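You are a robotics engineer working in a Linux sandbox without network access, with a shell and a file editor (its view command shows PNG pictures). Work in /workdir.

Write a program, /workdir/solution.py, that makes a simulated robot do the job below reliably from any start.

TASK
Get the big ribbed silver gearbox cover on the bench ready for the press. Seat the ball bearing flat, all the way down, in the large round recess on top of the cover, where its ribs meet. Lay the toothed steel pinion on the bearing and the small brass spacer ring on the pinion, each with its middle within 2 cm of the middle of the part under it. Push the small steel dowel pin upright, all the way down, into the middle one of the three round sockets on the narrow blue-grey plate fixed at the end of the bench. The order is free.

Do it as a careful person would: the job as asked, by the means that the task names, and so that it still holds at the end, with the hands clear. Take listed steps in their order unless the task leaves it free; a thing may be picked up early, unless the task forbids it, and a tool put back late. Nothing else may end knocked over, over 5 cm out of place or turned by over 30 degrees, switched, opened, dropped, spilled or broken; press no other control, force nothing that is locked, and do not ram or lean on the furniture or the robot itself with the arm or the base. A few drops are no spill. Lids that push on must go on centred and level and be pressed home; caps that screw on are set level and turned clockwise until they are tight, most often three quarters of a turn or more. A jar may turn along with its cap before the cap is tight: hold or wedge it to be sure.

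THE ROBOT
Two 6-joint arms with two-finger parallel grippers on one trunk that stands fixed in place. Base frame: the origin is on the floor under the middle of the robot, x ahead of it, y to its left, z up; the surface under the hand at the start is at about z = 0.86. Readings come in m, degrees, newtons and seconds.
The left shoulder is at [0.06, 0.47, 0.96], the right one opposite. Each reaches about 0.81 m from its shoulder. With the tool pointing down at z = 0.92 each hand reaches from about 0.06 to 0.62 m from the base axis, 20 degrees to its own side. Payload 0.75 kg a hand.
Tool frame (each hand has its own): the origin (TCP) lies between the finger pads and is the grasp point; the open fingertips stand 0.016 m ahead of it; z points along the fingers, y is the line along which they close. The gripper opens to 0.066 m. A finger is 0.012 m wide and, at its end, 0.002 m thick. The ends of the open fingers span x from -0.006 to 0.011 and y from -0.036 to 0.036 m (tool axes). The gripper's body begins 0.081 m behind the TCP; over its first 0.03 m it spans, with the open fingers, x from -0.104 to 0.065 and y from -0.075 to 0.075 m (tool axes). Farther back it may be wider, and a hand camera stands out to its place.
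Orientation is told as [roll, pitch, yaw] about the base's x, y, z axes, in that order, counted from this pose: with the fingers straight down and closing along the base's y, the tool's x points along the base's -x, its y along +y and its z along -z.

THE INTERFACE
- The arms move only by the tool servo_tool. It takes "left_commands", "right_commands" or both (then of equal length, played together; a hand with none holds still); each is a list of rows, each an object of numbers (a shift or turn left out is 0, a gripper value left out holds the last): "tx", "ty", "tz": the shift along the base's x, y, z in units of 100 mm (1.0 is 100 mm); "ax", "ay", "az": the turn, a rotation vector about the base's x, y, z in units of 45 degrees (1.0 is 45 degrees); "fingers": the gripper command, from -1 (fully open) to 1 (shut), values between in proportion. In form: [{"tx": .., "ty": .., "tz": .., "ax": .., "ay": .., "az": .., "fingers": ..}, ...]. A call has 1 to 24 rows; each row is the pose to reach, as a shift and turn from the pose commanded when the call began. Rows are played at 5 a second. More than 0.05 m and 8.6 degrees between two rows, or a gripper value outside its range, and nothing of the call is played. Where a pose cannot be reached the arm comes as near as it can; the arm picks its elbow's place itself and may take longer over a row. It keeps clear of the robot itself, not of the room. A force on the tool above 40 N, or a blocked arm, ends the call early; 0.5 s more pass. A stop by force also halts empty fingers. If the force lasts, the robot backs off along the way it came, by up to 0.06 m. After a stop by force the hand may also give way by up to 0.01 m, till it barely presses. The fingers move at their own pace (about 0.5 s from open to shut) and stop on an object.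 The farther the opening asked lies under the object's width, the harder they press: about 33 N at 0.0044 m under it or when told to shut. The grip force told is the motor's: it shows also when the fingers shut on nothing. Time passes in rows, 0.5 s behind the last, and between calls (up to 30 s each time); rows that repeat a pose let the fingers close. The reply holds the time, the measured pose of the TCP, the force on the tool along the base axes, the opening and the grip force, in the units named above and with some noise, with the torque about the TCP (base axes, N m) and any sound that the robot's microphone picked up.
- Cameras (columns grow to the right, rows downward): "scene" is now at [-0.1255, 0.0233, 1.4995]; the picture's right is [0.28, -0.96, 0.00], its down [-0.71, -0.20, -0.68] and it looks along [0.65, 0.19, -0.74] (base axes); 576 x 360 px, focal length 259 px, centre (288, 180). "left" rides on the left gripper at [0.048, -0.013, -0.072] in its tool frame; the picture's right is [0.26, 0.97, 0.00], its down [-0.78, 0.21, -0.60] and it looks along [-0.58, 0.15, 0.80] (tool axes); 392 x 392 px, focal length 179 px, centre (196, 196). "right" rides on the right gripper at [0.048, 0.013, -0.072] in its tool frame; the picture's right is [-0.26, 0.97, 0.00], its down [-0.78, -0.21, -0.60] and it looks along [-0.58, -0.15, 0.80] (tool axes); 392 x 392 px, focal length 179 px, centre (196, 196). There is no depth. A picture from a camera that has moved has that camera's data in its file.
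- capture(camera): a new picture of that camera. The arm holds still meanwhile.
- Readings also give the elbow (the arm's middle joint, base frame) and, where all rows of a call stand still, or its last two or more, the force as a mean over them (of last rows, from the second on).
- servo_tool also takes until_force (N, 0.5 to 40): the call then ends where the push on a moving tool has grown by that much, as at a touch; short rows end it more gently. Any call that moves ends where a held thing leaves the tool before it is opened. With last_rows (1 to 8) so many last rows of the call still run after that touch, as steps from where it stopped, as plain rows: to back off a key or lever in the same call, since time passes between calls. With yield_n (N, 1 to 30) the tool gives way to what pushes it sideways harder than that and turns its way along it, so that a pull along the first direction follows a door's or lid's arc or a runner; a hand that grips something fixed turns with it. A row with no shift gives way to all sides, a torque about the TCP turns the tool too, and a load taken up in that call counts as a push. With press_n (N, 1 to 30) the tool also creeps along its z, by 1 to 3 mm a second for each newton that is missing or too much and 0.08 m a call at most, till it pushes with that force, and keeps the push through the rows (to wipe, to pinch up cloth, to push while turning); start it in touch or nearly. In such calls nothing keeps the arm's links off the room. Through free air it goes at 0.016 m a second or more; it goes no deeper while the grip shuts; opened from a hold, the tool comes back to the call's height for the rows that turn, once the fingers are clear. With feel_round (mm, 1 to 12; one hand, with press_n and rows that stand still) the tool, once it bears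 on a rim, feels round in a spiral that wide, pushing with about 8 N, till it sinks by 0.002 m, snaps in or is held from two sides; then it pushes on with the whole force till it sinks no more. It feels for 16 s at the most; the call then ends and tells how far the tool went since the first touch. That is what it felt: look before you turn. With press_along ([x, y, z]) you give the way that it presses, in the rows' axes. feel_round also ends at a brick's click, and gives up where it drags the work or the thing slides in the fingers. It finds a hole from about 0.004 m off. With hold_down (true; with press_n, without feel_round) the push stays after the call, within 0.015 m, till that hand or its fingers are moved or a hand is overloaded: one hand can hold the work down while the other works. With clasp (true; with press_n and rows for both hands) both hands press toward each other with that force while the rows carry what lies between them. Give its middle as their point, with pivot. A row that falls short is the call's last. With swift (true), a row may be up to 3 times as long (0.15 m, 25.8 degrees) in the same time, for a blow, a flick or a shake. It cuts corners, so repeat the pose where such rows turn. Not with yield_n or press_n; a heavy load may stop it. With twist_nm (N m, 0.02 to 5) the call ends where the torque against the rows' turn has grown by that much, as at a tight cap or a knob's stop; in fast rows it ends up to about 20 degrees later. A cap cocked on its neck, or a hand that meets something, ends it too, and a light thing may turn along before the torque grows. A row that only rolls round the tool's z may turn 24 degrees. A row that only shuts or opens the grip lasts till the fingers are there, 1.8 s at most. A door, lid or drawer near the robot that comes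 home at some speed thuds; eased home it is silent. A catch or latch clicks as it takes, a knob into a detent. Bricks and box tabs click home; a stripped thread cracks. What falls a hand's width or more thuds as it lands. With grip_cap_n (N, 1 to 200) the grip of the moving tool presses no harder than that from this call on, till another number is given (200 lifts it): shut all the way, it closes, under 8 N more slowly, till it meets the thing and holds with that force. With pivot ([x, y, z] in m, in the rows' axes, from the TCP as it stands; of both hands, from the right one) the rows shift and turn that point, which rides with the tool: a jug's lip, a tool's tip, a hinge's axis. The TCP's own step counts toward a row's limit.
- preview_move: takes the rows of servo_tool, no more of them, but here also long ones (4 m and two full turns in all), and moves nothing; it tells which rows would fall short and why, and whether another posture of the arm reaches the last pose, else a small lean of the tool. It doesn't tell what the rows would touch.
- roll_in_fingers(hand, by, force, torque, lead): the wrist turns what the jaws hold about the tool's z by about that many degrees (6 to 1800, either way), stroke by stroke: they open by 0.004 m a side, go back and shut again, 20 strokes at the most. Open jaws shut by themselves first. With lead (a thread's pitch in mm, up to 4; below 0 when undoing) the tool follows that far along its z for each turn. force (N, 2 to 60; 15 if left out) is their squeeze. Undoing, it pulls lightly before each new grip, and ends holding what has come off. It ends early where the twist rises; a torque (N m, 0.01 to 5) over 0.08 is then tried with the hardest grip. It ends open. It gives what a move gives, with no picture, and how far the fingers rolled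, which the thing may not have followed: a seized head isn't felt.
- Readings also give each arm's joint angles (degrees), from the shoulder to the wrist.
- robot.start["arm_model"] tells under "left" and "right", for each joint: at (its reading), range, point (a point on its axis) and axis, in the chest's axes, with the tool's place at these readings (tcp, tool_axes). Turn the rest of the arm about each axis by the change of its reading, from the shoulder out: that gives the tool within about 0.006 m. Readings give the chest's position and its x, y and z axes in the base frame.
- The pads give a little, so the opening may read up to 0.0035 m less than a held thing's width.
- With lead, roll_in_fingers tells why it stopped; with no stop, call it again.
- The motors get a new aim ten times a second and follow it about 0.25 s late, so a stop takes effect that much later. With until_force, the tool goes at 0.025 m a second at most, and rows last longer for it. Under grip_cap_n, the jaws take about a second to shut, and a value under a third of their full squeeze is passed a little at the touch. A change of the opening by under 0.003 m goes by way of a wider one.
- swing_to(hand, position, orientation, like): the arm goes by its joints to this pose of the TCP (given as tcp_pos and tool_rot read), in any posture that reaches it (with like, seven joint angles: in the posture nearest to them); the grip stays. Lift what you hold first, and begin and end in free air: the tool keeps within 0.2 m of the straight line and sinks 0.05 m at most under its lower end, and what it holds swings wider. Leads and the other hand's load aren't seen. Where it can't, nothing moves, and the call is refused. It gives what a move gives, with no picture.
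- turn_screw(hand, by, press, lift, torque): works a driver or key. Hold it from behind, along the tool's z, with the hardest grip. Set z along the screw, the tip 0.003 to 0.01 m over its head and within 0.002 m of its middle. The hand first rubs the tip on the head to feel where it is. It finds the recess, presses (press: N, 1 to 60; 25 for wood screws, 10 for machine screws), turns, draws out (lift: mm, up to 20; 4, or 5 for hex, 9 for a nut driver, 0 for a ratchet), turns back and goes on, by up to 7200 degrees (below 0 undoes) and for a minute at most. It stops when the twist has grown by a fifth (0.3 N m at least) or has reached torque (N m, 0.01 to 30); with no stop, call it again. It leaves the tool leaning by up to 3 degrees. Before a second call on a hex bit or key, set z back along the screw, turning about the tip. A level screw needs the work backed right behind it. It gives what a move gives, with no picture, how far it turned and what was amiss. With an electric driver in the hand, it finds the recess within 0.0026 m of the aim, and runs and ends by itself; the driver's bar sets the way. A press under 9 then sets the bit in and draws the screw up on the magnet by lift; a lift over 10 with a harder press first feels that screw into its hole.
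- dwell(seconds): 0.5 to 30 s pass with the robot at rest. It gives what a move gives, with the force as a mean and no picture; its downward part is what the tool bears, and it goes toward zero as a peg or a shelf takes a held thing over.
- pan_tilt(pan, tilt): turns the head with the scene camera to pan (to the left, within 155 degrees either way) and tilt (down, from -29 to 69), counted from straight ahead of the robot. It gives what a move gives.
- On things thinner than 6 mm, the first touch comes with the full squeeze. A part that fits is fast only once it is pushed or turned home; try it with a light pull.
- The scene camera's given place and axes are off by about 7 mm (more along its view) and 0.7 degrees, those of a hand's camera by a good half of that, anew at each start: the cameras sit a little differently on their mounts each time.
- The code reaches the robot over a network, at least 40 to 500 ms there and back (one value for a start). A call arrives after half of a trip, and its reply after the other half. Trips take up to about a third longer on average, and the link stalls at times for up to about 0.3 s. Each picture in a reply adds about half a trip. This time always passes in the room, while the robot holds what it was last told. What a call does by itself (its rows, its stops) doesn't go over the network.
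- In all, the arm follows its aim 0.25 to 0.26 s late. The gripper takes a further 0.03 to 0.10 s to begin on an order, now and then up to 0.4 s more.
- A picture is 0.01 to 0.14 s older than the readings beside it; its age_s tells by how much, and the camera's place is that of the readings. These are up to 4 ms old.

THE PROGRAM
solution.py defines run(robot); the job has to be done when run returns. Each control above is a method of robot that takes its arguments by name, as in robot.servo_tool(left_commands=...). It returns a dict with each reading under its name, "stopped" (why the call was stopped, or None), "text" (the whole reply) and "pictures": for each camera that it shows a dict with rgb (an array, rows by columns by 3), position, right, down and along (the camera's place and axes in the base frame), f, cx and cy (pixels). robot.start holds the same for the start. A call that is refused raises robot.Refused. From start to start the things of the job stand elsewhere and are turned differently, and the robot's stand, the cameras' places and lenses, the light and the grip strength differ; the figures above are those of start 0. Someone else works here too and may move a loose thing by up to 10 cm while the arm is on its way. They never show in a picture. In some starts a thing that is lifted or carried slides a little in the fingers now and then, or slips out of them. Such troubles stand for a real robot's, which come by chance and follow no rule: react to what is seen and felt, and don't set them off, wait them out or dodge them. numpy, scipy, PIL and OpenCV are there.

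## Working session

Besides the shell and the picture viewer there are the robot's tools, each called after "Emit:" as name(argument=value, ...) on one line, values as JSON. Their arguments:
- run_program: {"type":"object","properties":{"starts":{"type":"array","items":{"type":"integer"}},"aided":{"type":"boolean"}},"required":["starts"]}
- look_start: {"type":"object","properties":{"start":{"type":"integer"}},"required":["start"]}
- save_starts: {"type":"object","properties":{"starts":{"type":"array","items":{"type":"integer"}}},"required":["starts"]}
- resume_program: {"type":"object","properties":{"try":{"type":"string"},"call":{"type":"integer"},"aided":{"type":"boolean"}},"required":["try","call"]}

Start 0 reads:
t: 0.0
left_tcp_pos: [0.2951, 0.196, 1.0979]
left_tool_rot: [0.5, 0.4, 0.0]
left_wrist_force: [-0.1, 0.0, 0.1]
left_ft_torque: [0.02, -0.04, -0.02]
left_grip_width: 0.0659
left_gripper_force: 0.1
left_joint angles: [49.4, 1.2, 0.0, 81.3, 0.1, 98.2, 49.3]
left_elbow: [0.1029, 0.4201, 1.2589]
right_tcp_pos: [0.2831, -0.0622, 1.0969]
right_tool_rot: [-0.6, 0.3, 0.1]
right_wrist_force: [-0.7, 0.5, 0.3]
right_ft_torque: [-0.01, -0.06, -0.01]
right_grip_width: 0.0659
right_gripper_force: 0.0
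right_joint angles: [61.3, 25.1, 0.0, 47.4, 0.1, 108.2, 61.2]
right_elbow: [0.147, -0.3111, 1.206]
chest position: [0.0, 0.0, 0.9601]
chest axes: [[1.0, 0.0, 0.0], [0.0, 1.0, 0.0], [0.0, 0.0, 1.0]]
head pan, tilt: [16.0, 47.5]
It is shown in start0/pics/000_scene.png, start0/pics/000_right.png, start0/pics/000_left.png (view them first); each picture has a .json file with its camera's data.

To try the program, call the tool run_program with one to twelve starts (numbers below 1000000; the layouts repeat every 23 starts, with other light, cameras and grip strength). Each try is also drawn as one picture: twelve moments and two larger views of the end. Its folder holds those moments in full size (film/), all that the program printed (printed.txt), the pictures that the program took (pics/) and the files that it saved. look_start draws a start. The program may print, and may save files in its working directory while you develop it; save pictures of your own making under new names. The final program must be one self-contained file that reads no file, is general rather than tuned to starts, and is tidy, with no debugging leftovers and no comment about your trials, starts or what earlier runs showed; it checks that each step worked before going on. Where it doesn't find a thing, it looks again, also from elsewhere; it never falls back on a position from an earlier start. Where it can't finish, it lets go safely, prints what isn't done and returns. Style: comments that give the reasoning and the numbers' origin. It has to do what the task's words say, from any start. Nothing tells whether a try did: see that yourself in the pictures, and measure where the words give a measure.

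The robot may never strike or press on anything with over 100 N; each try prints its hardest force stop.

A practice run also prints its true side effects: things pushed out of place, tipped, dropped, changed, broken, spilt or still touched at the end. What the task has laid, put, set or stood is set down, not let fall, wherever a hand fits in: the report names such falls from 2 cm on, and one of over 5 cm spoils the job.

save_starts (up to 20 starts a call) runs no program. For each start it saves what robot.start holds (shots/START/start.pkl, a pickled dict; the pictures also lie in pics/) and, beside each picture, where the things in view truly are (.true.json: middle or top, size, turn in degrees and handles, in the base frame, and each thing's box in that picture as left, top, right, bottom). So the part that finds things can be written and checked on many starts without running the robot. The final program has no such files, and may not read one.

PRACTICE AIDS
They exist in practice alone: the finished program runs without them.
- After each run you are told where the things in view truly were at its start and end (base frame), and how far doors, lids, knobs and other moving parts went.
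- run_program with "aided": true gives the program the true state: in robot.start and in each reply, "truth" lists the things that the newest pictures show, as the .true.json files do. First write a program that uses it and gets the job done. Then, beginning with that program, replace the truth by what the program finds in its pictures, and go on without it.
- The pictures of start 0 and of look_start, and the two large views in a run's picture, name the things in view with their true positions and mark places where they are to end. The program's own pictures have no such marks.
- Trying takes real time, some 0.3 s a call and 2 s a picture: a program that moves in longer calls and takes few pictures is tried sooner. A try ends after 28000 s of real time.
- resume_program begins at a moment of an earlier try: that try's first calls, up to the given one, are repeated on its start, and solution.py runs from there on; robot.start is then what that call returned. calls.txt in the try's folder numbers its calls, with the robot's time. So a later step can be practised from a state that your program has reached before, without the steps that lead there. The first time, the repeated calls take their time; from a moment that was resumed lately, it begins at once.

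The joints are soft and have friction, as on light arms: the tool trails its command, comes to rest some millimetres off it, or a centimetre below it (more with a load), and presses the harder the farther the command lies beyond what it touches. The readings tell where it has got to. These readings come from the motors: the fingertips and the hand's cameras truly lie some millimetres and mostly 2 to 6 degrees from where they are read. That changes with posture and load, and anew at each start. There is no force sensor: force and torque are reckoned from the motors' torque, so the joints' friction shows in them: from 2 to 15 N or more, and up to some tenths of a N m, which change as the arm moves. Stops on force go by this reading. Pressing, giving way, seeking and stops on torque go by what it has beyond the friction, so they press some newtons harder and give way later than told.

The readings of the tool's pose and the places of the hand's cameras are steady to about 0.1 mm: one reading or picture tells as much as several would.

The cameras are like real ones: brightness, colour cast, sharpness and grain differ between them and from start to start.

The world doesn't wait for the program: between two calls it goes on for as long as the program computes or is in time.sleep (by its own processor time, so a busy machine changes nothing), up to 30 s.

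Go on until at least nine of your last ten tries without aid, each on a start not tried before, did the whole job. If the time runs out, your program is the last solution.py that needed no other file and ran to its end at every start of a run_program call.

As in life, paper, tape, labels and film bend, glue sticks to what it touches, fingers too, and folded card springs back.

```bash
cd /workdir; ls -laR . | head -50; cat start0/pics/*.json; nproc; free -g; python3 -c "import cv2, scipy, numpy, sys; print(cv2.__version__, scipy.__version__, numpy.__version__, sys.version)"
```

```text
.:
total 16
drwxr-xr-x  4 agent agent 4096 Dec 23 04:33 .
drwxr-xr-x 22 root  root  4096 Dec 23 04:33 ..
drwxr-xr-x  2 agent agent 4096 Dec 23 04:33 pics
drwxr-xr-x  3 agent agent 4096 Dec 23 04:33 start0

./pics:
total 8
drwxr-xr-x 2 agent agent 4096 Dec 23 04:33 .
drwxr-xr-x 4 agent agent 4096 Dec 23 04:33 ..

./start0:
total 12
drwxr-xr-x 3 agent agent 4096 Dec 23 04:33 .
drwxr-xr-x 4 agent agent 4096 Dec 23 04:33 ..
drwxr-xr-x 2 agent agent 4096 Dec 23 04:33 pics

./start0/pics:
total 840
drwxr-xr-x 2 agent agent   4096 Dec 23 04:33 .
drwxr-xr-x 3 agent agent   4096 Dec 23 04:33 ..
-rw-r--r-- 1 agent agent    195 Jan  1  1970 000_left.json
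-rw-r--r-- 1 agent agent 236549 Jan  1  1970 000_left.png
-rw-r--r-- 1 agent agent    199 Jan  1  1970 000_right.json
-rw-r--r-- 1 agent agent 246322 Jan  1  1970 000_right.png
-rw-r--r-- 1 agent agent    198 Jan  1  1970 000_scene.json
-rw-r--r-- 1 agent agent 349375 Jan  1  1970 000_scene.png
{"position": [0.2463, 0.1828, 1.1699], "right": [-0.2552, 0.9668, 0.0096], "down": [0.7801, 0.2, 0.5928], "along": [0.5712, 0.1588, -0.8053], "f": 179.2, "cx": 196.0, "cy": 196.0, "age_s": 0.026}{"position": [0.2357, -0.0478, 1.1703], "right": [0.2547, 0.967, -0.0118], "down": [0.7793, -0.1981, 0.5945], "along": [0.5725, -0.1606, -0.804], "f": 179.2, "cx": 196.0, "cy": 196.0, "age_s": 0.028}{"position": [-0.1255, 0.0233, 1.4995], "right": [0.275, -0.9614, 0.0], "down": [-0.7087, -0.2027, -0.6758], "along": [0.6497, 0.1859, -0.7371], "f": 259.0, "cx": 288.0, "cy": 180.0, "age_s": 0.047}2
               total        used        free      shared  buff/cache   available
Mem:               3           0           3           0           0           3
Swap:              0           0           0
4.12.0 1.16.1 2.3.5 3.13.15 (main, Aug  5 2026, 12:25:43) [GCC 15.3.0]
```

View /workdir/start0/pics/000_scene.png

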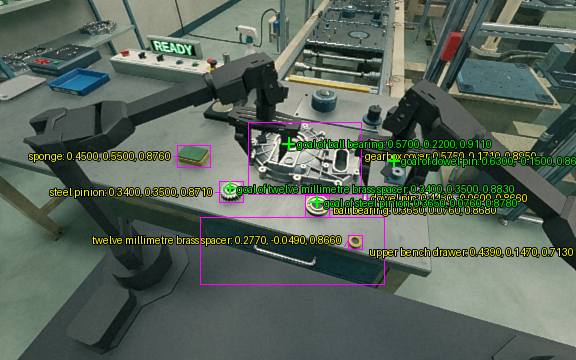

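View /workdir/start0/pics/000_right.png

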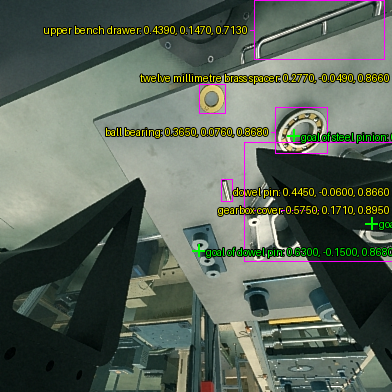

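View /workdir/start0/pics/000_left.png

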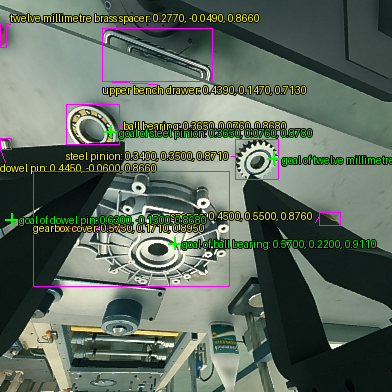

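Emit:
save_starts(starts=[0,1,2,3,4,5,6,7,8,9,10,11])

```text
shots/0: start.pkl, pics/000_scene.true.json, pics/000_right.true.json, pics/000_left.true.json
shots/1: start.pkl, pics/000_scene.true.json, pics/000_right.true.json, pics/000_left.true.json
shots/2: start.pkl, pics/000_scene.true.json, pics/000_right.true.json, pics/000_left.true.json
shots/3: start.pkl, pics/000_scene.true.json, pics/000_right.true.json, pics/000_left.true.json
shots/4: start.pkl, pics/000_scene.true.json, pics/000_right.true.json, pics/000_left.true.json
shots/5: start.pkl, pics/000_scene.true.json, pics/000_right.true.json, pics/000_left.true.json
shots/6: start.pkl, pics/000_scene.true.json, pics/000_right.true.json, pics/000_left.true.json
shots/7: start.pkl, pics/000_scene.true.json, pics/000_right.true.json, pics/000_left.true.json
shots/8: start.pkl, pics/000_scene.true.json, pics/000_right.true.json, pics/000_left.true.json
shots/9: start.pkl, pics/000_scene.true.json, pics/000_right.true.json, pics/000_left.true.json
shots/10: start.pkl, pics/000_scene.true.json, pics/000_right.true.json, pics/000_left.true.json
shots/11: start.pkl, pics/000_scene.true.json, pics/000_right.true.json, pics/000_left.true.json
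```

```bash
cd /workdir; ls -R shots | head -40; cat shots/0/pics/*scene.true.json
```

```text
shots:
0
1
10
11
2
3
4
5
6
7
8
9

shots/0:
pics
start.pkl

shots/0/pics:
000_left.json
000_left.png
000_left.true.json
000_right.json
000_right.png
000_right.true.json
000_scene.json
000_scene.png
000_scene.true.json

shots/1:
pics
start.pkl

shots/1/pics:
000_left.json
000_left.png
000_left.true.json
000_right.json
000_right.png
000_right.true.json
{"time_s": 0.0, "things": [{"name": "ball bearing", "centre": [0.365, 0.076, 0.868], "size": [0.072, 0.072, 0.017], "yaw": -93.0, "tilt": 0, "foot_top_z": [0.86, 0.877], "box": [305, 195, 329, 217]}, {"name": "cover bearing seat", "top": [0.57, 0.22, 0.911], "size": [0.073, 0.073], "yaw": -44.0}, {"name": "steel pinion", "centre": [0.34, 0.35, 0.871], "size": [0.072, 0.072, 0.022], "yaw": 103.0, "tilt": 0, "foot_top_z": [0.86, 0.882], "box": [219, 181, 243, 202]}, {"name": "twelve millimetre brass spacer", "centre": [0.277, -0.049, 0.866], "size": [0.038, 0.038, 0.012], "yaw": 42.0, "tilt": 0, "foot_top_z": [0.86, 0.872], "box": [348, 235, 362, 249]}, {"name": "dowel pin", "centre": [0.445, -0.06, 0.866], "size": [0.012, 0.012, 0.05], "yaw": -90.0, "tilt": 90, "foot_top_z": [0.86, 0.872], "box": [362, 190, 367, 204]}, {"name": "middle dowel socket", "top": [0.63, -0.15, 0.868], "size": [0.014, 0.014], "yaw": -90.0}, {"name": "gearbox cover", "centre": [0.575, 0.171, 0.895], "size": [0.415, 0.307, 0.07], "yaw": -90.0, "tilt": 0, "foot_top_z": [0.86, 0.93], "box": [248, 122, 361, 194]}, {"name": "upper bench drawer", "centre": [0.439, 0.147, 0.713], "handles": [[0.23, 0.145, 0.75]], "moves": "slides", "axis": [-1.0, 0.0, 0.0], "now": 0.0, "shut_open": [0.0, 0.38], "box": [200, 217, 384, 284]}, {"name": "sponge", "centre": [0.45, 0.55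, 0.876], "corners": [[0.48, 0.505, 0.863], [0.48, 0.595, 0.863], [0.42, 0.595, 0.863], [0.42, 0.505, 0.889]], "top_z": 0.892, "box": [177, 145, 210, 167]}]}
```

Emit:
save_starts(starts=[12,13,14,15,16,17,18,19,20,21,22,23,24,25,26,27,28,29,30,31])

```text
shots/12: start.pkl, pics/000_scene.true.json, pics/000_right.true.json, pics/000_left.true.json
shots/13: start.pkl, pics/000_scene.true.json, pics/000_right.true.json, pics/000_left.true.json
shots/14: start.pkl, pics/000_scene.true.json, pics/000_right.true.json, pics/000_left.true.json
shots/15: start.pkl, pics/000_scene.true.json, pics/000_right.true.json, pics/000_left.true.json
shots/16: start.pkl, pics/000_scene.true.json, pics/000_right.true.json, pics/000_left.true.json
shots/17: start.pkl, pics/000_scene.true.json, pics/000_right.true.json, pics/000_left.true.json
shots/18: start.pkl, pics/000_scene.true.json, pics/000_right.true.json, pics/000_left.true.json
shots/19: start.pkl, pics/000_scene.true.json, pics/000_right.true.json, pics/000_left.true.json
shots/20: start.pkl, pics/000_scene.true.json, pics/000_right.true.json, pics/000_left.true.json
shots/21: start.pkl, pics/000_scene.true.json, pics/000_right.true.json, pics/000_left.true.json
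shots/22: start.pkl, pics/000_scene.true.json, pics/000_right.true.json, pics/000_left.true.json
shots/23: start.pkl, pics/000_scene.true.json, pics/000_right.true.json, pics/000_left.true.json
shots/24: start.pkl, pics/000_scene.true.json, pics/000_right.true.json, pics/000_left.true.json
shots/25: start.pkl, pics/000_scene.true.json, pics/000_right.true.json, pics/000_left.true.json
shots/26: start.pkl, pics/000_scene.true.json, pics/000_right.true.json, pics/000_left.true.json
shots/27: start.pkl, pics/000_scene.true.json, pics/000_right.true.json, pics/000_left.true.json
shots/28: start.pkl, pics/000_scene.true.json, pics/000_right.true.json, pics/000_left.true.json
shots/29: start.pkl, pics/000_scene.true.json, pics/000_right.true.json, pics/000_left.true.json
shots/30: start.pkl, pics/000_scene.true.json, pics/000_right.true.json, pics/000_left.true.json
shots/31: start.pkl, pics/000_scene.true.json, pics/000_right.true.json, pics/000_left.true.json
```

```bash
cd /workdir; cat > /tmp/a.py <<'E'
import pickle, json, glob, numpy as np
s=pickle.load(open('shots/0/start.pkl','rb'))
for k,v in s.items():
    if k=='pictures':
        for c,p in v.items(): print(c,{a:(b if a!='rgb' else b.shape) for a,b in p.items()})
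    else: print(k,':',v)
for i in range(32):
    s=pickle.load(open(f'shots/{i}/start.pkl','rb'))
    th={}
    for c in ['scene','left','right']:
        for t in json.load(open(f'shots/{i}/pics/000_{c}.true.json'))['things']:
            th[t['name']]=t
    print('---',i,s['left_tcp_pos'],s['right_tcp_pos'],s.get('head pan, tilt'), s['pictures']['scene']['f'], s['pictures']['left']['f'])
    for n,t in th.items():
        print('   ',n,t.get('centre',t.get('top')),t.get('size'),t.get('yaw'),t.get('tilt'))
E
python3 /tmp/a.py
```

```text
stopped : None
text : t: 0.0
left_tcp_pos: [0.2951, 0.196, 1.0979]
left_tool_rot: [0.5, 0.4, 0.0]
left_wrist_force: [-0.1, 0.0, 0.1]
left_ft_torque: [0.02, -0.04, -0.02]
left_grip_width: 0.0659
left_gripper_force: 0.1
left_joint angles: [49.4, 1.2, 0.0, 81.3, 0.1, 98.2, 49.3]
left_elbow: [0.1029, 0.4201, 1.2589]
right_tcp_pos: [0.2831, -0.0622, 1.0969]
right_tool_rot: [-0.6, 0.3, 0.1]
right_wrist_force: [-0.7, 0.5, 0.3]
right_ft_torque: [-0.01, -0.06, -0.01]
right_grip_width: 0.0659
right_gripper_force: 0.0
right_joint angles: [61.3, 25.1, 0.0, 47.4, 0.1, 108.2, 61.2]
right_elbow: [0.147, -0.3111, 1.206]
chest position: [0.0, 0.0, 0.9601]
chest axes: [[1.0, 0.0, 0.0], [0.0, 1.0, 0.0], [0.0, 0.0, 1.0]]
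head pan, tilt: [16.0, 47.5]
t : 0.0
left_tcp_pos : [0.2951, 0.196, 1.0979]
left_tool_rot : [0.5, 0.4, 0.0]
left_wrist_force : [-0.1, 0.0, 0.1]
left_ft_torque : [0.02, -0.04, -0.02]
left_grip_width : 0.0659
left_gripper_force : 0.1
left_joint angles : [49.4, 1.2, 0.0, 81.3, 0.1, 98.2, 49.3]
left_elbow : [0.1029, 0.4201, 1.2589]
right_tcp_pos : [0.2831, -0.0622, 1.0969]
right_tool_rot : [-0.6, 0.3, 0.1]
right_wrist_force : [-0.7, 0.5, 0.3]
right_ft_torque : [-0.01, -0.06, -0.01]
right_grip_width : 0.0659
right_gripper_force : 0.0
right_joint angles : [61.3, 25.1, 0.0, 47.4, 0.1, 108.2, 61.2]
right_elbow : [0.147, -0.3111, 1.206]
chest position : [0.0, 0.0, 0.9601]
chest axes : [[1.0, 0.0, 0.0], [0.0, 1.0, 0.0], [0.0, 0.0, 1.0]]
head pan, tilt : [16.0, 47.5]
scene {'position': array([-0.1255,  0.0233,  1.4995]), 'right': array([ 0.275 , -0.9614,  0.    ]), 'down': array([-0.7087, -0.2027, -0.6758]), 'along': array([ 0.6497,  0.1859, -0.7371]), 'f': 259.0, 'cx': 288.0, 'cy': 180.0, 'age_s': 0.047, 'rgb': (360, 576, 3)}
right {'position': array([ 0.2357, -0.0478,  1.1703]), 'right': array([ 0.2547,  0.967 , -0.0118]), 'down': array([ 0.7793, -0.1981,  0.5945]), 'along': array([ 0.5725, -0.1606, -0.804 ]), 'f': 179.2, 'cx': 196.0, 'cy': 196.0, 'age_s': 0.028, 'rgb': (392, 392, 3)}
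left {'position': array([0.2463, 0.1828, 1.1699]), 'right': array([-0.2552,  0.9668,  0.0096]), 'down': array([0.7801, 0.2   , 0.5928]), 'along': array([ 0.5712,  0.1588, -0.8053]), 'f': 179.2, 'cx': 196.0, 'cy': 196.0, 'age_s': 0.026, 'rgb': (392, 392, 3)}
arm_model : {'left': {'at': [49.35, 1.19, 0.0, 81.32, 0.05, 98.18, 49.28], 'range': [[-175.0, 175.0], [-104.0, 70.0], [0.0, 0.0], [2.0, 178.0], [-175.0, 175.0], [-105.0, 126.0], [-175.0, 175.0]], 'point': [[0.06, 0.47, -0.048], [0.06, 0.47, 0.0], [0.06, 0.47, 0.0], [0.1028, 0.4201, 0.2987], [0.232, 0.2696, 0.3248], [0.2966, 0.1944, 0.3378], [0.2957, 0.1953, 0.2331]], 'axis': [[0.0, 0.0, -1.0], [0.7588, 0.6514, 0.0], [0.0, 0.0, 0.0], [0.7588, 0.6514, 0.0], [-0.6458, 0.7523, -0.1304], [0.7588, 0.6513, -0.0009], [0.0084, -0.0085, 0.9999]], 'slides': [False, False, False, False, False, False, False], 'tcp': [0.295, 0.1961, 0.1381], 'tool_axes': [[-1.0, 0.0006, 0.0077], [0.0007, 1.0, 0.0084], [-0.0076, 0.0085, -0.9999]]}, 'right': {'at': [61.3, 25.12, 0.0, 47.37, 0.05, 108.22, 61.22], 'range': [[-175.0, 175.0], [-104.0, 70.0], [0.0, 0.0], [2.0, 178.0], [-175.0, 175.0], [-105.0, 126.0], [-175.0, 175.0]], 'point': [[0.06, -0.47, -0.0481], [0.06, -0.47, 0.0], [0.06, -0.47, 0.0], [0.147, -0.311, 0.2464], [0.2386, -0.1437, 0.3065], [0.2844, -0.0601, 0.3366], [0.2837, -0.0612, 0.2319]], 'axis': [[0.0, 0.0, 1.0], [-0.8771, 0.4802, 0.0], [0.0, 0.0, 0.0], [-0.8771, 0.4802, 0.0], [0.458, 0.8365, 0.3009], [-0.8773, 0.48, 0.0009], [-0.0068, -0.0105, -0.9999]], 'slides': [False, False, False, False, False, False, False], 'tcp': [0.2832, -0.0622, 0.1369], 'tool_axes': [[-1.0, -0.0009, 0.006], [-0.001, 0.9999, -0.0105], [-0.006, -0.0105, -0.9999]]}}
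--- 0 [0.2951, 0.196, 1.0979] [0.2831, -0.0622, 1.0969] [16.0, 47.5] 259.0 179.2
    ball bearing [0.365, 0.076, 0.868] [0.072, 0.072, 0.017] -93.0 0
    cover bearing seat [0.57, 0.22, 0.911] [0.073, 0.073] -44.0 None
    steel pinion [0.34, 0.35, 0.871] [0.072, 0.072, 0.022] 103.0 0
    twelve millimetre brass spacer [0.277, -0.049, 0.866] [0.038, 0.038, 0.012] 42.0 0
    dowel pin [0.445, -0.06, 0.866] [0.012, 0.012, 0.05] -90.0 90
    middle dowel socket [0.63, -0.15, 0.868] [0.014, 0.014] -90.0 None
    gearbox cover [0.575, 0.171, 0.895] [0.415, 0.307, 0.07] -90.0 0
    upper bench drawer [0.439, 0.147, 0.713] None None None
    sponge [0.45, 0.55, 0.876] None None None
--- 1 [0.2974, 0.1933, 1.0986] [0.2836, -0.0599, 1.097] [0.5, 53.6] 288.8 179.2
    ball bearing [0.322, 0.22, 0.868] [0.072, 0.072, 0.017] 26.0 0
    cover bearing seat [0.57, 0.22, 0.911] [0.073, 0.073] -44.0 None
    steel pinion [0.338, 0.368, 0.871] [0.072, 0.072, 0.022] 29.0 0
    twelve millimetre brass spacer [0.299, 0.039, 0.866] [0.038, 0.038, 0.012] -108.0 0
    dowel pin [0.445, -0.06, 0.866] [0.012, 0.012, 0.05] -90.0 90
    middle dowel socket [0.63, -0.15, 0.868] [0.014, 0.014] -90.0 None
    gearbox cover [0.575, 0.171, 0.895] [0.415, 0.307, 0.07] -90.0 0
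    upper bench drawer [0.439, 0.147, 0.713] None None None
    sponge [0.45, 0.55, 0.876] None None None
--- 2 [0.3038, 0.1824, 1.0981] [0.2829, -0.0619, 1.0962] [-2.2, 45.4] 235.7 179.2
    ball bearing [0.353, 0.206, 0.868] [0.072, 0.072, 0.017] -180.0 0
    cover bearing seat [0.57, 0.22, 0.911] [0.073, 0.073] -44.0 None
    steel pinion [0.327, 0.375, 0.871] [0.072, 0.072, 0.022] -58.0 0
    twelve millimetre brass spacer [0.362, 0.034, 0.866] [0.038, 0.038, 0.012] 144.0 0
    dowel pin [0.445, -0.06, 0.866] [0.012, 0.012, 0.05] -90.0 90
    middle dowel socket [0.63, -0.15, 0.868] [0.014, 0.014] -90.0 None
    gearbox cover [0.575, 0.171, 0.895] [0.415, 0.307, 0.07] -90.0 0
    upper bench drawer [0.439, 0.147, 0.713] None None None
--- 3 [0.2762, 0.2222, 1.1308] [0.2886, -0.031, 1.0966] [28.6, 51.6] 236.3 179.2
    ball bearing [0.327, 0.259, 0.868] [0.072, 0.072, 0.017] 85.0 0
    cover bearing seat [0.57, 0.27, 0.911] [0.073, 0.073] -44.0 None
    steel pinion [0.349, 0.402, 0.871] [0.072, 0.072, 0.022] -180.0 0
    twelve millimetre brass spacer [0.359, 0.133, 0.866] [0.038, 0.038, 0.012] 136.0 0
    dowel pin [0.445, -0.01, 0.866] [0.012, 0.012, 0.05] -90.0 90
    middle dowel socket [0.63, -0.1, 0.868] [0.014, 0.014] -90.0 None
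    gearbox cover [0.575, 0.221, 0.895] [0.415, 0.307, 0.07] -90.0 0
    upper bench drawer [0.439, 0.197, 0.713] None None None
--- 4 [0.3284, 0.2594, 1.0981] [0.2823, -0.0658, 1.0969] [7.7, 52.5] 280.8 179.2
    ball bearing [0.338, 0.128, 0.868] [0.072, 0.072, 0.017] -37.0 0
    cover bearing seat [0.57, 0.22, 0.911] [0.073, 0.073] -44.0 None
    steel pinion [0.328, 0.323, 0.871] [0.072, 0.072, 0.022] 11.0 0
    twelve millimetre brass spacer [0.368, 0.006, 0.866] [0.038, 0.038, 0.012] -16.0 0
    dowel pin [0.445, -0.06, 0.866] [0.012, 0.012, 0.05] -90.0 90
    middle dowel socket [0.63, -0.15, 0.868] [0.014, 0.014] -90.0 None
    gearbox cover [0.575, 0.171, 0.895] [0.415, 0.307, 0.07] -90.0 0
    sponge [0.45, 0.55, 0.876] None None None
    upper bench drawer [0.439, 0.147, 0.713] None None None
--- 5 [0.2997, 0.1882, 1.098] [0.2786, -0.0815, 1.0971] [10.3, 41.2] 234.2 179.2
    ball bearing [0.28, 0.171, 0.868] [0.072, 0.072, 0.017] 82.0 0
    cover bearing seat [0.57, 0.22, 0.911] [0.073, 0.073] -44.0 None
    steel pinion [0.322, 0.277, 0.871] [0.072, 0.072, 0.022] -49.0 0
    twelve millimetre brass spacer [0.318, -0.048, 0.866] [0.038, 0.038, 0.012] 48.0 0
    dowel pin [0.445, -0.06, 0.866] [0.012, 0.012, 0.05] -90.0 90
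    middle dowel socket [0.63, -0.15, 0.868] [0.014, 0.014] -90.0 None
    gearbox cover [0.575, 0.171, 0.895] [0.415, 0.307, 0.07] -90.0 0
    upper bench drawer [0.439, 0.147, 0.713] None None None
--- 6 [0.3361, 0.2496, 1.0984] [0.2881, -0.0339, 1.0963] [1.1, 46.3] 249.1 179.2
    ball bearing [0.316, 0.148, 0.868] [0.072, 0.072, 0.017] 57.0 0
    cover bearing seat [0.57, 0.22, 0.911] [0.073, 0.073] -44.0 None
    steel pinion [0.356, 0.362, 0.871] [0.072, 0.072, 0.022] -79.0 0
    twelve millimetre brass spacer [0.273, 0.02, 0.866] [0.038, 0.038, 0.012] -17.0 0
    dowel pin [0.445, -0.06, 0.866] [0.012, 0.012, 0.05] -90.0 90
    middle dowel socket [0.63, -0.15, 0.868] [0.014, 0.014] -90.0 None
    gearbox cover [0.575, 0.171, 0.895] [0.415, 0.307, 0.07] -90.0 0
    sponge [0.45, 0.55, 0.876] None None None
    upper bench drawer [0.439, 0.147, 0.713] None None None
--- 7 [0.2553, 0.1378, 1.1337] [0.2781, -0.0837, 1.0968] [2.4, 42.5] 233.4 179.2
    ball bearing [0.291, 0.13, 0.868] [0.072, 0.072, 0.017] -8.0 0
    cover bearing seat [0.52, 0.17, 0.911] [0.073, 0.073] -44.0 None
    steel pinion [0.274, 0.264, 0.871] [0.072, 0.072, 0.022] 34.0 0
    twelve millimetre brass spacer [0.246, -0.074, 0.866] [0.038, 0.038, 0.012] 150.0 0
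    dowel pin [0.395, -0.11, 0.866] [0.012, 0.012, 0.05] -90.0 90
    middle dowel socket [0.58, -0.2, 0.868] [0.014, 0.014] -90.0 None
    gearbox cover [0.525, 0.121, 0.895] [0.415, 0.307, 0.07] -90.0 0
    upper bench drawer [0.389, 0.097, 0.713] None None None
--- 8 [0.2936, 0.1985, 1.0979] [0.2818, -0.0698, 1.0965] [20.9, 51.8] 259.8 179.2
    ball bearing [0.299, 0.178, 0.868] [0.072, 0.072, 0.017] 143.0 0
    cover bearing seat [0.57, 0.22, 0.911] [0.073, 0.073] -44.0 None
    steel pinion [0.347, 0.41, 0.871] [0.072, 0.072, 0.022] 114.0 0
    twelve millimetre brass spacer [0.375, 0.004, 0.866] [0.038, 0.038, 0.012] -122.0 0
    dowel pin [0.445, -0.06, 0.866] [0.012, 0.012, 0.05] -90.0 90
    middle dowel socket [0.63, -0.15, 0.868] [0.014, 0.014] -90.0 None
    gearbox cover [0.575, 0.171, 0.895] [0.415, 0.307, 0.07] -90.0 0
    upper bench drawer [0.439, 0.147, 0.713] None None None
--- 9 [0.2894, 0.2045, 1.1206] [0.289, -0.0316, 1.0959] [22.2, 53.6] 293.5 179.2
    ball bearing [0.281, 0.204, 0.868] [0.072, 0.072, 0.017] -1.0 0
    cover bearing seat [0.57, 0.22, 0.911] [0.073, 0.073] -44.0 None
    steel pinion [0.313, 0.389, 0.871] [0.072, 0.072, 0.022] 14.0 0
    twelve millimetre brass spacer [0.352, -0.087, 0.866] [0.038, 0.038, 0.012] -42.0 0
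    dowel pin [0.445, -0.06, 0.866] [0.012, 0.012, 0.05] -90.0 90
    middle dowel socket [0.63, -0.15, 0.868] [0.014, 0.014] -90.0 None
    gearbox cover [0.575, 0.171, 0.895] [0.415, 0.307, 0.07] -90.0 0
    upper bench drawer [0.439, 0.147, 0.713] None None None
--- 10 [0.2966, 0.1941, 1.0982] [0.2883, -0.0333, 1.0958] [-3.6, 50.6] 228.1 179.2
    ball bearing [0.316, 0.198, 0.868] [0.072, 0.072, 0.017] -166.0 0
    cover bearing seat [0.57, 0.22, 0.911] [0.073, 0.073] -44.0 None
    steel pinion [0.367, 0.335, 0.871] [0.072, 0.072, 0.022] -177.0 0
    twelve millimetre brass spacer [0.305, -0.027, 0.866] [0.038, 0.038, 0.012] -22.0 0
    dowel pin [0.445, -0.06, 0.866] [0.012, 0.012, 0.05] -90.0 90
    middle dowel socket [0.63, -0.15, 0.868] [0.014, 0.014] -90.0 None
    gearbox cover [0.575, 0.171, 0.895] [0.415, 0.307, 0.07] -90.0 0
    upper bench drawer [0.439, 0.147, 0.713] None None None
    sponge [0.45, 0.55, 0.876] None None None
--- 11 [0.3566, 0.2952, 1.0981] [0.2813, -0.0706, 1.0968] [-2.7, 46.6] 221.3 179.2
    ball bearing [0.363, 0.16, 0.868] [0.072, 0.072, 0.017] -86.0 0
    cover bearing seat [0.57, 0.22, 0.911] [0.073, 0.073] -44.0 None
    steel pinion [0.333, 0.374, 0.871] [0.072, 0.072, 0.022] 71.0 0
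    twelve millimetre brass spacer [0.271, 0.057, 0.866] [0.038, 0.038, 0.012] 18.0 0
    dowel pin [0.445, -0.06, 0.866] [0.012, 0.012, 0.05] -90.0 90
    middle dowel socket [0.63, -0.15, 0.868] [0.014, 0.014] -90.0 None
    gearbox cover [0.575, 0.171, 0.895] [0.415, 0.307, 0.07] -90.0 0
    sponge [0.45, 0.55, 0.876] None None None
    upper bench drawer [0.439, 0.147, 0.713] None None None
--- 12 [0.2941, 0.1979, 1.1418] [0.2896, -0.0242, 1.0957] [21.7, 49.9] 287.2 179.2
    ball bearing [0.308, 0.162, 0.868] [0.072, 0.072, 0.017] 56.0 0
    cover bearing seat [0.57, 0.22, 0.911] [0.073, 0.073] -44.0 None
    steel pinion [0.318, 0.404, 0.871] [0.072, 0.072, 0.022] -134.0 0
    twelve millimetre brass spacer [0.321, 0.066, 0.866] [0.038, 0.038, 0.012] 10.0 0
    dowel pin [0.445, -0.06, 0.866] [0.012, 0.012, 0.05] -90.0 90
    middle dowel socket [0.63, -0.15, 0.868] [0.014, 0.014] -90.0 None
    gearbox cover [0.575, 0.171, 0.895] [0.415, 0.307, 0.07] -90.0 0
--- 13 [0.2964, 0.195, 1.121] [0.2804, -0.0747, 1.0969] [0.1, 53.0] 293.1 179.2
    ball bearing [0.306, 0.073, 0.868] [0.072, 0.072, 0.017] 153.0 0
    cover bearing seat [0.52, 0.17, 0.911] [0.073, 0.073] -44.0 None
    steel pinion [0.271, 0.233, 0.871] [0.072, 0.072, 0.022] 123.0 0
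    twelve millimetre brass spacer [0.215, 0.087, 0.866] [0.038, 0.038, 0.012] 90.0 0
    dowel pin [0.395, -0.11, 0.866] [0.012, 0.012, 0.05] -90.0 90
    middle dowel socket [0.58, -0.2, 0.868] [0.014, 0.014] -90.0 None
    gearbox cover [0.525, 0.121, 0.895] [0.415, 0.307, 0.07] -90.0 0
    sponge [0.4, 0.5, 0.876] None None None
    upper bench drawer [0.389, 0.097, 0.713] None None None
--- 14 [0.2732, 0.226, 1.1641] [0.2824, -0.0652, 1.0965] [8.9, 50.9] 264.9 179.2
    ball bearing [0.316, 0.212, 0.868] [0.072, 0.072, 0.017] 164.0 0
    cover bearing seat [0.57, 0.22, 0.911] [0.073, 0.073] -44.0 None
    steel pinion [0.345, 0.326, 0.871] [0.072, 0.072, 0.022] -91.0 0
    twelve millimetre brass spacer [0.283, 0.068, 0.866] [0.038, 0.038, 0.012] 163.0 0
    dowel pin [0.445, -0.06, 0.866] [0.012, 0.012, 0.05] -90.0 90
    middle dowel socket [0.63, -0.15, 0.868] [0.014, 0.014] -90.0 None
    gearbox cover [0.575, 0.171, 0.895] [0.415, 0.307, 0.07] -90.0 0
--- 15 [0.3271, 0.2606, 1.0979] [0.2789, -0.0786, 1.097] [2.2, 55.2] 250.5 179.2
    ball bearing [0.336, 0.08, 0.868] [0.072, 0.072, 0.017] 111.0 0
    cover bearing seat [0.57, 0.22, 0.911] [0.073, 0.073] -44.0 None
    steel pinion [0.318, 0.411, 0.871] [0.072, 0.072, 0.022] 57.0 0
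    twelve millimetre brass spacer [0.341, -0.034, 0.866] [0.038, 0.038, 0.012] -150.0 0
    dowel pin [0.445, -0.06, 0.866] [0.012, 0.012, 0.05] -90.0 90
    middle dowel socket [0.63, -0.15, 0.868] [0.014, 0.014] -90.0 None
    gearbox cover [0.575, 0.171, 0.895] [0.415, 0.307, 0.07] -90.0 0
    sponge [0.45, 0.55, 0.876] None None None
    upper bench drawer [0.439, 0.147, 0.713] None None None
--- 16 [0.3124, 0.1669, 1.0981] [0.286, -0.048, 1.0965] [-4.3, 42.7] 221.0 179.2
    ball bearing [0.285, 0.165, 0.868] [0.072, 0.072, 0.017] -109.0 0
    cover bearing seat [0.57, 0.22, 0.911] [0.073, 0.073] -44.0 None
    steel pinion [0.302, 0.327, 0.871] [0.072, 0.072, 0.022] 58.0 0
    twelve millimetre brass spacer [0.307, -0.111, 0.866] [0.038, 0.038, 0.012] 113.0 0
    dowel pin [0.445, -0.06, 0.866] [0.012, 0.012, 0.05] -90.0 90
    middle dowel socket [0.63, -0.15, 0.868] [0.014, 0.014] -90.0 None
    gearbox cover [0.575, 0.171, 0.895] [0.415, 0.307, 0.07] -90.0 0
    upper bench drawer [0.439, 0.147, 0.713] None None None
--- 17 [0.3001, 0.1891, 1.098] [0.2782, -0.0834, 1.0966] [3.8, 41.3] 299.2 179.2
    ball bearing [0.338, 0.168, 0.868] [0.072, 0.072, 0.017] 85.0 0
    cover bearing seat [0.57, 0.22, 0.911] [0.073, 0.073] -44.0 None
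    steel pinion [0.331, 0.413, 0.871] [0.072, 0.072, 0.022] -72.0 0
    twelve millimetre brass spacer [0.297, -0.072, 0.866] [0.038, 0.038, 0.012] -28.0 0
    dowel pin [0.445, -0.06, 0.866] [0.012, 0.012, 0.05] -90.0 90
    middle dowel socket [0.63, -0.15, 0.868] [0.014, 0.014] -90.0 None
    gearbox cover [0.575, 0.171, 0.895] [0.415, 0.307, 0.07] -90.0 0
    upper bench drawer [0.439, 0.147, 0.713] None None None
--- 18 [0.3006, 0.1883, 1.0981] [0.2761, -0.0893, 1.0968] [20.8, 49.7] 289.2 179.2
    ball bearing [0.3, 0.12, 0.868] [0.072, 0.072, 0.017] 179.0 0
    cover bearing seat [0.57, 0.22, 0.911] [0.073, 0.073] -44.0 None
    steel pinion [0.327, 0.336, 0.871] [0.072, 0.072, 0.022] -123.0 0
    twelve millimetre brass spacer [0.358, -0.001, 0.866] [0.038, 0.038, 0.012] -23.0 0
    dowel pin [0.445, -0.06, 0.866] [0.012, 0.012, 0.05] -90.0 90
    middle dowel socket [0.63, -0.15, 0.868] [0.014, 0.014] -90.0 None
    gearbox cover [0.575, 0.171, 0.895] [0.415, 0.307, 0.07] -90.0 0
    upper bench drawer [0.439, 0.147, 0.713] None None None
--- 19 [0.3387, 0.2472, 1.0979] [0.2756, -0.0907, 1.0972] [6.9, 46.9] 294.6 179.2
    ball bearing [0.233, 0.11, 0.868] [0.072, 0.072, 0.017] 160.0 0
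    cover bearing seat [0.52, 0.22, 0.911] [0.073, 0.073] -44.0 None
    steel pinion [0.279, 0.347, 0.871] [0.072, 0.072, 0.022] 125.0 0
    twelve millimetre brass spacer [0.281, -0.09, 0.866] [0.038, 0.038, 0.012] 21.0 0
    dowel pin [0.395, -0.06, 0.866] [0.012, 0.012, 0.05] -90.0 90
    middle dowel socket [0.58, -0.15, 0.868] [0.014, 0.014] -90.0 None
    gearbox cover [0.525, 0.171, 0.895] [0.415, 0.307, 0.07] -90.0 0
    sponge [0.4, 0.55, 0.876] None None None
    upper bench drawer [0.389, 0.147, 0.713] None None None
--- 20 [0.2934, 0.1994, 1.1202] [0.2859, -0.0494, 1.0965] [23.7, 48.6] 220.4 179.2
    ball bearing [0.335, 0.173, 0.868] [0.072, 0.072, 0.017] 10.0 0
    cover bearing seat [0.57, 0.22, 0.911] [0.073, 0.073] -44.0 None
    steel pinion [0.356, 0.293, 0.871] [0.072, 0.072, 0.022] 119.0 0
    twelve millimetre brass spacer [0.315, -0.006, 0.866] [0.038, 0.038, 0.012] 96.0 0
    dowel pin [0.445, -0.06, 0.866] [0.012, 0.012, 0.05] -90.0 90
    middle dowel socket [0.63, -0.15, 0.868] [0.014, 0.014] -90.0 None
    gearbox cover [0.575, 0.171, 0.895] [0.415, 0.307, 0.07] -90.0 0
    upper bench drawer [0.439, 0.147, 0.713] None None None
--- 21 [0.3431, 0.24, 1.0977] [0.281, -0.0723, 1.0973] [20.1, 47.5] 253.2 179.2
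    ball bearing [0.355, 0.2, 0.868] [0.072, 0.072, 0.017] 64.0 0
    cover bearing seat [0.57, 0.22, 0.911] [0.073, 0.073] -44.0 None
    steel pinion [0.301, 0.31, 0.871] [0.072, 0.072, 0.022] 160.0 0
    twelve millimetre brass spacer [0.315, 0.082, 0.866] [0.038, 0.038, 0.012] 105.0 0
    dowel pin [0.445, -0.06, 0.866] [0.012, 0.012, 0.05] -90.0 90
    middle dowel socket [0.63, -0.15, 0.868] [0.014, 0.014] -90.0 None
    gearbox cover [0.575, 0.171, 0.895] [0.415, 0.307, 0.07] -90.0 0
    sponge [0.45, 0.55, 0.876] None None None
    upper bench drawer [0.439, 0.147, 0.713] None None None
--- 22 [0.3406, 0.2431, 1.0979] [0.2885, -0.0346, 1.0968] [7.5, 46.6] 234.1 179.2
    ball bearing [0.309, 0.205, 0.868] [0.072, 0.072, 0.017] -169.0 0
    cover bearing seat [0.52, 0.22, 0.911] [0.073, 0.073] -44.0 None
    steel pinion [0.29, 0.337, 0.871] [0.072, 0.072, 0.022] 141.0 0
    twelve millimetre brass spacer [0.237, 0.038, 0.866] [0.038, 0.038, 0.012] -64.0 0
    dowel pin [0.395, -0.06, 0.866] [0.012, 0.012, 0.05] -90.0 90
    middle dowel socket [0.58, -0.15, 0.868] [0.014, 0.014] -90.0 None
    gearbox cover [0.525, 0.171, 0.895] [0.415, 0.307, 0.07] -90.0 0
    sponge [0.4, 0.55, 0.876] None None None
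    upper bench drawer [0.389, 0.147, 0.713] None None None
--- 23 [0.2843, 0.2117, 1.1246] [0.2852, -0.0529, 1.0967] [19.3, 52.0] 272.6 179.2
    ball bearing [0.365, 0.076, 0.868] [0.072, 0.072, 0.017] -93.0 0
    cover bearing seat [0.57, 0.22, 0.911] [0.073, 0.073] -44.0 None
    steel pinion [0.34, 0.35, 0.871] [0.072, 0.072, 0.022] 103.0 0
    twelve millimetre brass spacer [0.277, -0.049, 0.866] [0.038, 0.038, 0.012] 42.0 0
    dowel pin [0.445, -0.06, 0.866] [0.012, 0.012, 0.05] -90.0 90
    middle dowel socket [0.63, -0.15, 0.868] [0.014, 0.014] -90.0 None
    gearbox cover [0.575, 0.171, 0.895] [0.415, 0.307, 0.07] -90.0 0
    sponge [0.45, 0.55, 0.876] None None None
    upper bench drawer [0.439, 0.147, 0.713] None None None
--- 24 [0.2839, 0.2124, 1.146] [0.2865, -0.0439, 1.097] [-1.9, 50.5] 228.2 179.2
    ball bearing [0.322, 0.22, 0.868] [0.072, 0.072, 0.017] 26.0 0
    cover bearing seat [0.57, 0.22, 0.911] [0.073, 0.073] -44.0 None
    steel pinion [0.338, 0.368, 0.871] [0.072, 0.072, 0.022] 29.0 0
    twelve millimetre brass spacer [0.299, 0.039, 0.866] [0.038, 0.038, 0.012] -108.0 0
    dowel pin [0.445, -0.06, 0.866] [0.012, 0.012, 0.05] -90.0 90
    middle dowel socket [0.63, -0.15, 0.868] [0.014, 0.014] -90.0 None
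    gearbox cover [0.575, 0.171, 0.895] [0.415, 0.307, 0.07] -90.0 0
--- 25 [0.2972, 0.1936, 1.0983] [0.2886, -0.0298, 1.0958] [17.7, 45.9] 295.8 179.2
    ball bearing [0.353, 0.206, 0.868] [0.072, 0.072, 0.017] -180.0 0
    cover bearing seat [0.57, 0.22, 0.911] [0.073, 0.073] -44.0 None
    steel pinion [0.327, 0.375, 0.871] [0.072, 0.072, 0.022] -58.0 0
    twelve millimetre brass spacer [0.362, 0.034, 0.866] [0.038, 0.038, 0.012] 144.0 0
    dowel pin [0.445, -0.06, 0.866] [0.012, 0.012, 0.05] -90.0 90
    middle dowel socket [0.63, -0.15, 0.868] [0.014, 0.014] -90.0 None
    gearbox cover [0.575, 0.171, 0.895] [0.415, 0.307, 0.07] -90.0 0
    upper bench drawer [0.439, 0.147, 0.713] None None None
--- 26 [0.3384, 0.2872, 1.0982] [0.3003, -0.4699, 1.1584] [28.5, 52.4] 260.5 179.2
    ball bearing [0.327, 0.259, 0.868] [0.072, 0.072, 0.017] 85.0 0
    cover bearing seat [0.57, 0.27, 0.911] [0.073, 0.073] -44.0 None
    steel pinion [0.349, 0.402, 0.871] [0.072, 0.072, 0.022] -180.0 0
    twelve millimetre brass spacer [0.359, 0.133, 0.866] [0.038, 0.038, 0.012] 136.0 0
    dowel pin [0.445, -0.01, 0.866] [0.012, 0.012, 0.05] -90.0 90
    middle dowel socket [0.63, -0.1, 0.868] [0.014, 0.014] -90.0 None
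    gearbox cover [0.575, 0.221, 0.895] [0.415, 0.307, 0.07] -90.0 0
    sponge [0.45, 0.6, 0.876] None None None
    upper bench drawer [0.439, 0.197, 0.713] None None None
--- 27 [0.3374, 0.2484, 1.0978] [0.2751, -0.0929, 1.0973] [18.9, 53.2] 260.7 179.2
    ball bearing [0.338, 0.128, 0.868] [0.072, 0.072, 0.017] -37.0 0
    cover bearing seat [0.57, 0.22, 0.911] [0.073, 0.073] -44.0 None
    steel pinion [0.328, 0.323, 0.871] [0.072, 0.072, 0.022] 11.0 0
    twelve millimetre brass spacer [0.368, 0.006, 0.866] [0.038, 0.038, 0.012] -16.0 0
    dowel pin [0.445, -0.06, 0.866] [0.012, 0.012, 0.05] -90.0 90
    middle dowel socket [0.63, -0.15, 0.868] [0.014, 0.014] -90.0 None
    gearbox cover [0.575, 0.171, 0.895] [0.415, 0.307, 0.07] -90.0 0
    sponge [0.45, 0.55, 0.876] None None None
    upper bench drawer [0.439, 0.147, 0.713] None None None
--- 28 [0.3039, 0.1813, 1.0979] [0.2827, -0.0671, 1.097] [0.4, 57.2] 243.8 179.2
    ball bearing [0.28, 0.171, 0.868] [0.072, 0.072, 0.017] 82.0 0
    cover bearing seat [0.57, 0.22, 0.911] [0.073, 0.073] -44.0 None
    steel pinion [0.322, 0.277, 0.871] [0.072, 0.072, 0.022] -49.0 0
    twelve millimetre brass spacer [0.318, -0.048, 0.866] [0.038, 0.038, 0.012] 48.0 0
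    dowel pin [0.445, -0.06, 0.866] [0.012, 0.012, 0.05] -90.0 90
    middle dowel socket [0.63, -0.15, 0.868] [0.014, 0.014] -90.0 None
    gearbox cover [0.575, 0.171, 0.895] [0.415, 0.307, 0.07] -90.0 0
    upper bench drawer [0.439, 0.147, 0.713] None None None
--- 29 [0.3777, 0.311, 1.0985] [0.2882, -0.0323, 1.096] [2.4, 52.8] 268.4 179.2
    ball bearing [0.316, 0.148, 0.868] [0.072, 0.072, 0.017] 57.0 0
    cover bearing seat [0.57, 0.22, 0.911] [0.073, 0.073] -44.0 None
    steel pinion [0.356, 0.362, 0.871] [0.072, 0.072, 0.022] -79.0 0
    twelve millimetre brass spacer [0.273, 0.02, 0.866] [0.038, 0.038, 0.012] -17.0 0
    dowel pin [0.445, -0.06, 0.866] [0.012, 0.012, 0.05] -90.0 90
    middle dowel socket [0.63, -0.15, 0.868] [0.014, 0.014] -90.0 None
    gearbox cover [0.575, 0.171, 0.895] [0.415, 0.307, 0.07] -90.0 0
    sponge [0.45, 0.55, 0.876] None None None
    upper bench drawer [0.439, 0.147, 0.713] None None None
--- 30 [0.3122, 0.1679, 1.0978] [0.2723, -0.1014, 1.0969] [2.0, 48.8] 266.4 179.2
    ball bearing [0.291, 0.13, 0.868] [0.072, 0.072, 0.017] -8.0 0
    cover bearing seat [0.52, 0.17, 0.911] [0.073, 0.073] -44.0 None
    steel pinion [0.274, 0.264, 0.871] [0.072, 0.072, 0.022] 34.0 0
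    twelve millimetre brass spacer [0.246, -0.074, 0.866] [0.038, 0.038, 0.012] 150.0 0
    dowel pin [0.395, -0.11, 0.866] [0.012, 0.012, 0.05] -90.0 90
    middle dowel socket [0.58, -0.2, 0.868] [0.014, 0.014] -90.0 None
    gearbox cover [0.525, 0.121, 0.895] [0.415, 0.307, 0.07] -90.0 0
    upper bench drawer [0.389, 0.097, 0.713] None None None
    sponge [0.4, 0.5, 0.876] None None None
--- 31 [0.2971, 0.193, 1.0976] [0.287, -0.0421, 1.0965] [7.1, 46.0] 272.2 179.2
    ball bearing [0.299, 0.178, 0.868] [0.072, 0.072, 0.017] 143.0 0
    cover bearing seat [0.57, 0.22, 0.911] [0.073, 0.073] -44.0 None
    steel pinion [0.347, 0.41, 0.871] [0.072, 0.072, 0.022] 114.0 0
    twelve millimetre brass spacer [0.375, 0.004, 0.866] [0.038, 0.038, 0.012] -122.0 0
    dowel pin [0.445, -0.06, 0.866] [0.012, 0.012, 0.05] -90.0 90
    middle dowel socket [0.63, -0.15, 0.868] [0.014, 0.014] -90.0 None
    gearbox cover [0.575, 0.171, 0.895] [0.415, 0.307, 0.07] -90.0 0
    upper bench drawer [0.439, 0.147, 0.713] None None None
```

```bash
cd /workdir; mkdir -p v; cat > /tmp/a.py <<'E'
import cv2, numpy as np
a=cv2.imread('shots/0/pics/000_left.png'); b=cv2.imread('shots/0/pics/000_right.png')
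im=np.hstack([a,b]); im=cv2.resize(im,None,fx=2.3,fy=2.3,interpolation=cv2.INTER_CUBIC); cv2.imwrite('v/a.png',im)
s=cv2.imread('shots/1/pics/000_scene.png'); cv2.imwrite('v/b.png',cv2.resize(s,None,fx=3,fy=3,interpolation=cv2.INTER_CUBIC))
E
python3 /tmp/a.py
```

```text
(no output)
```

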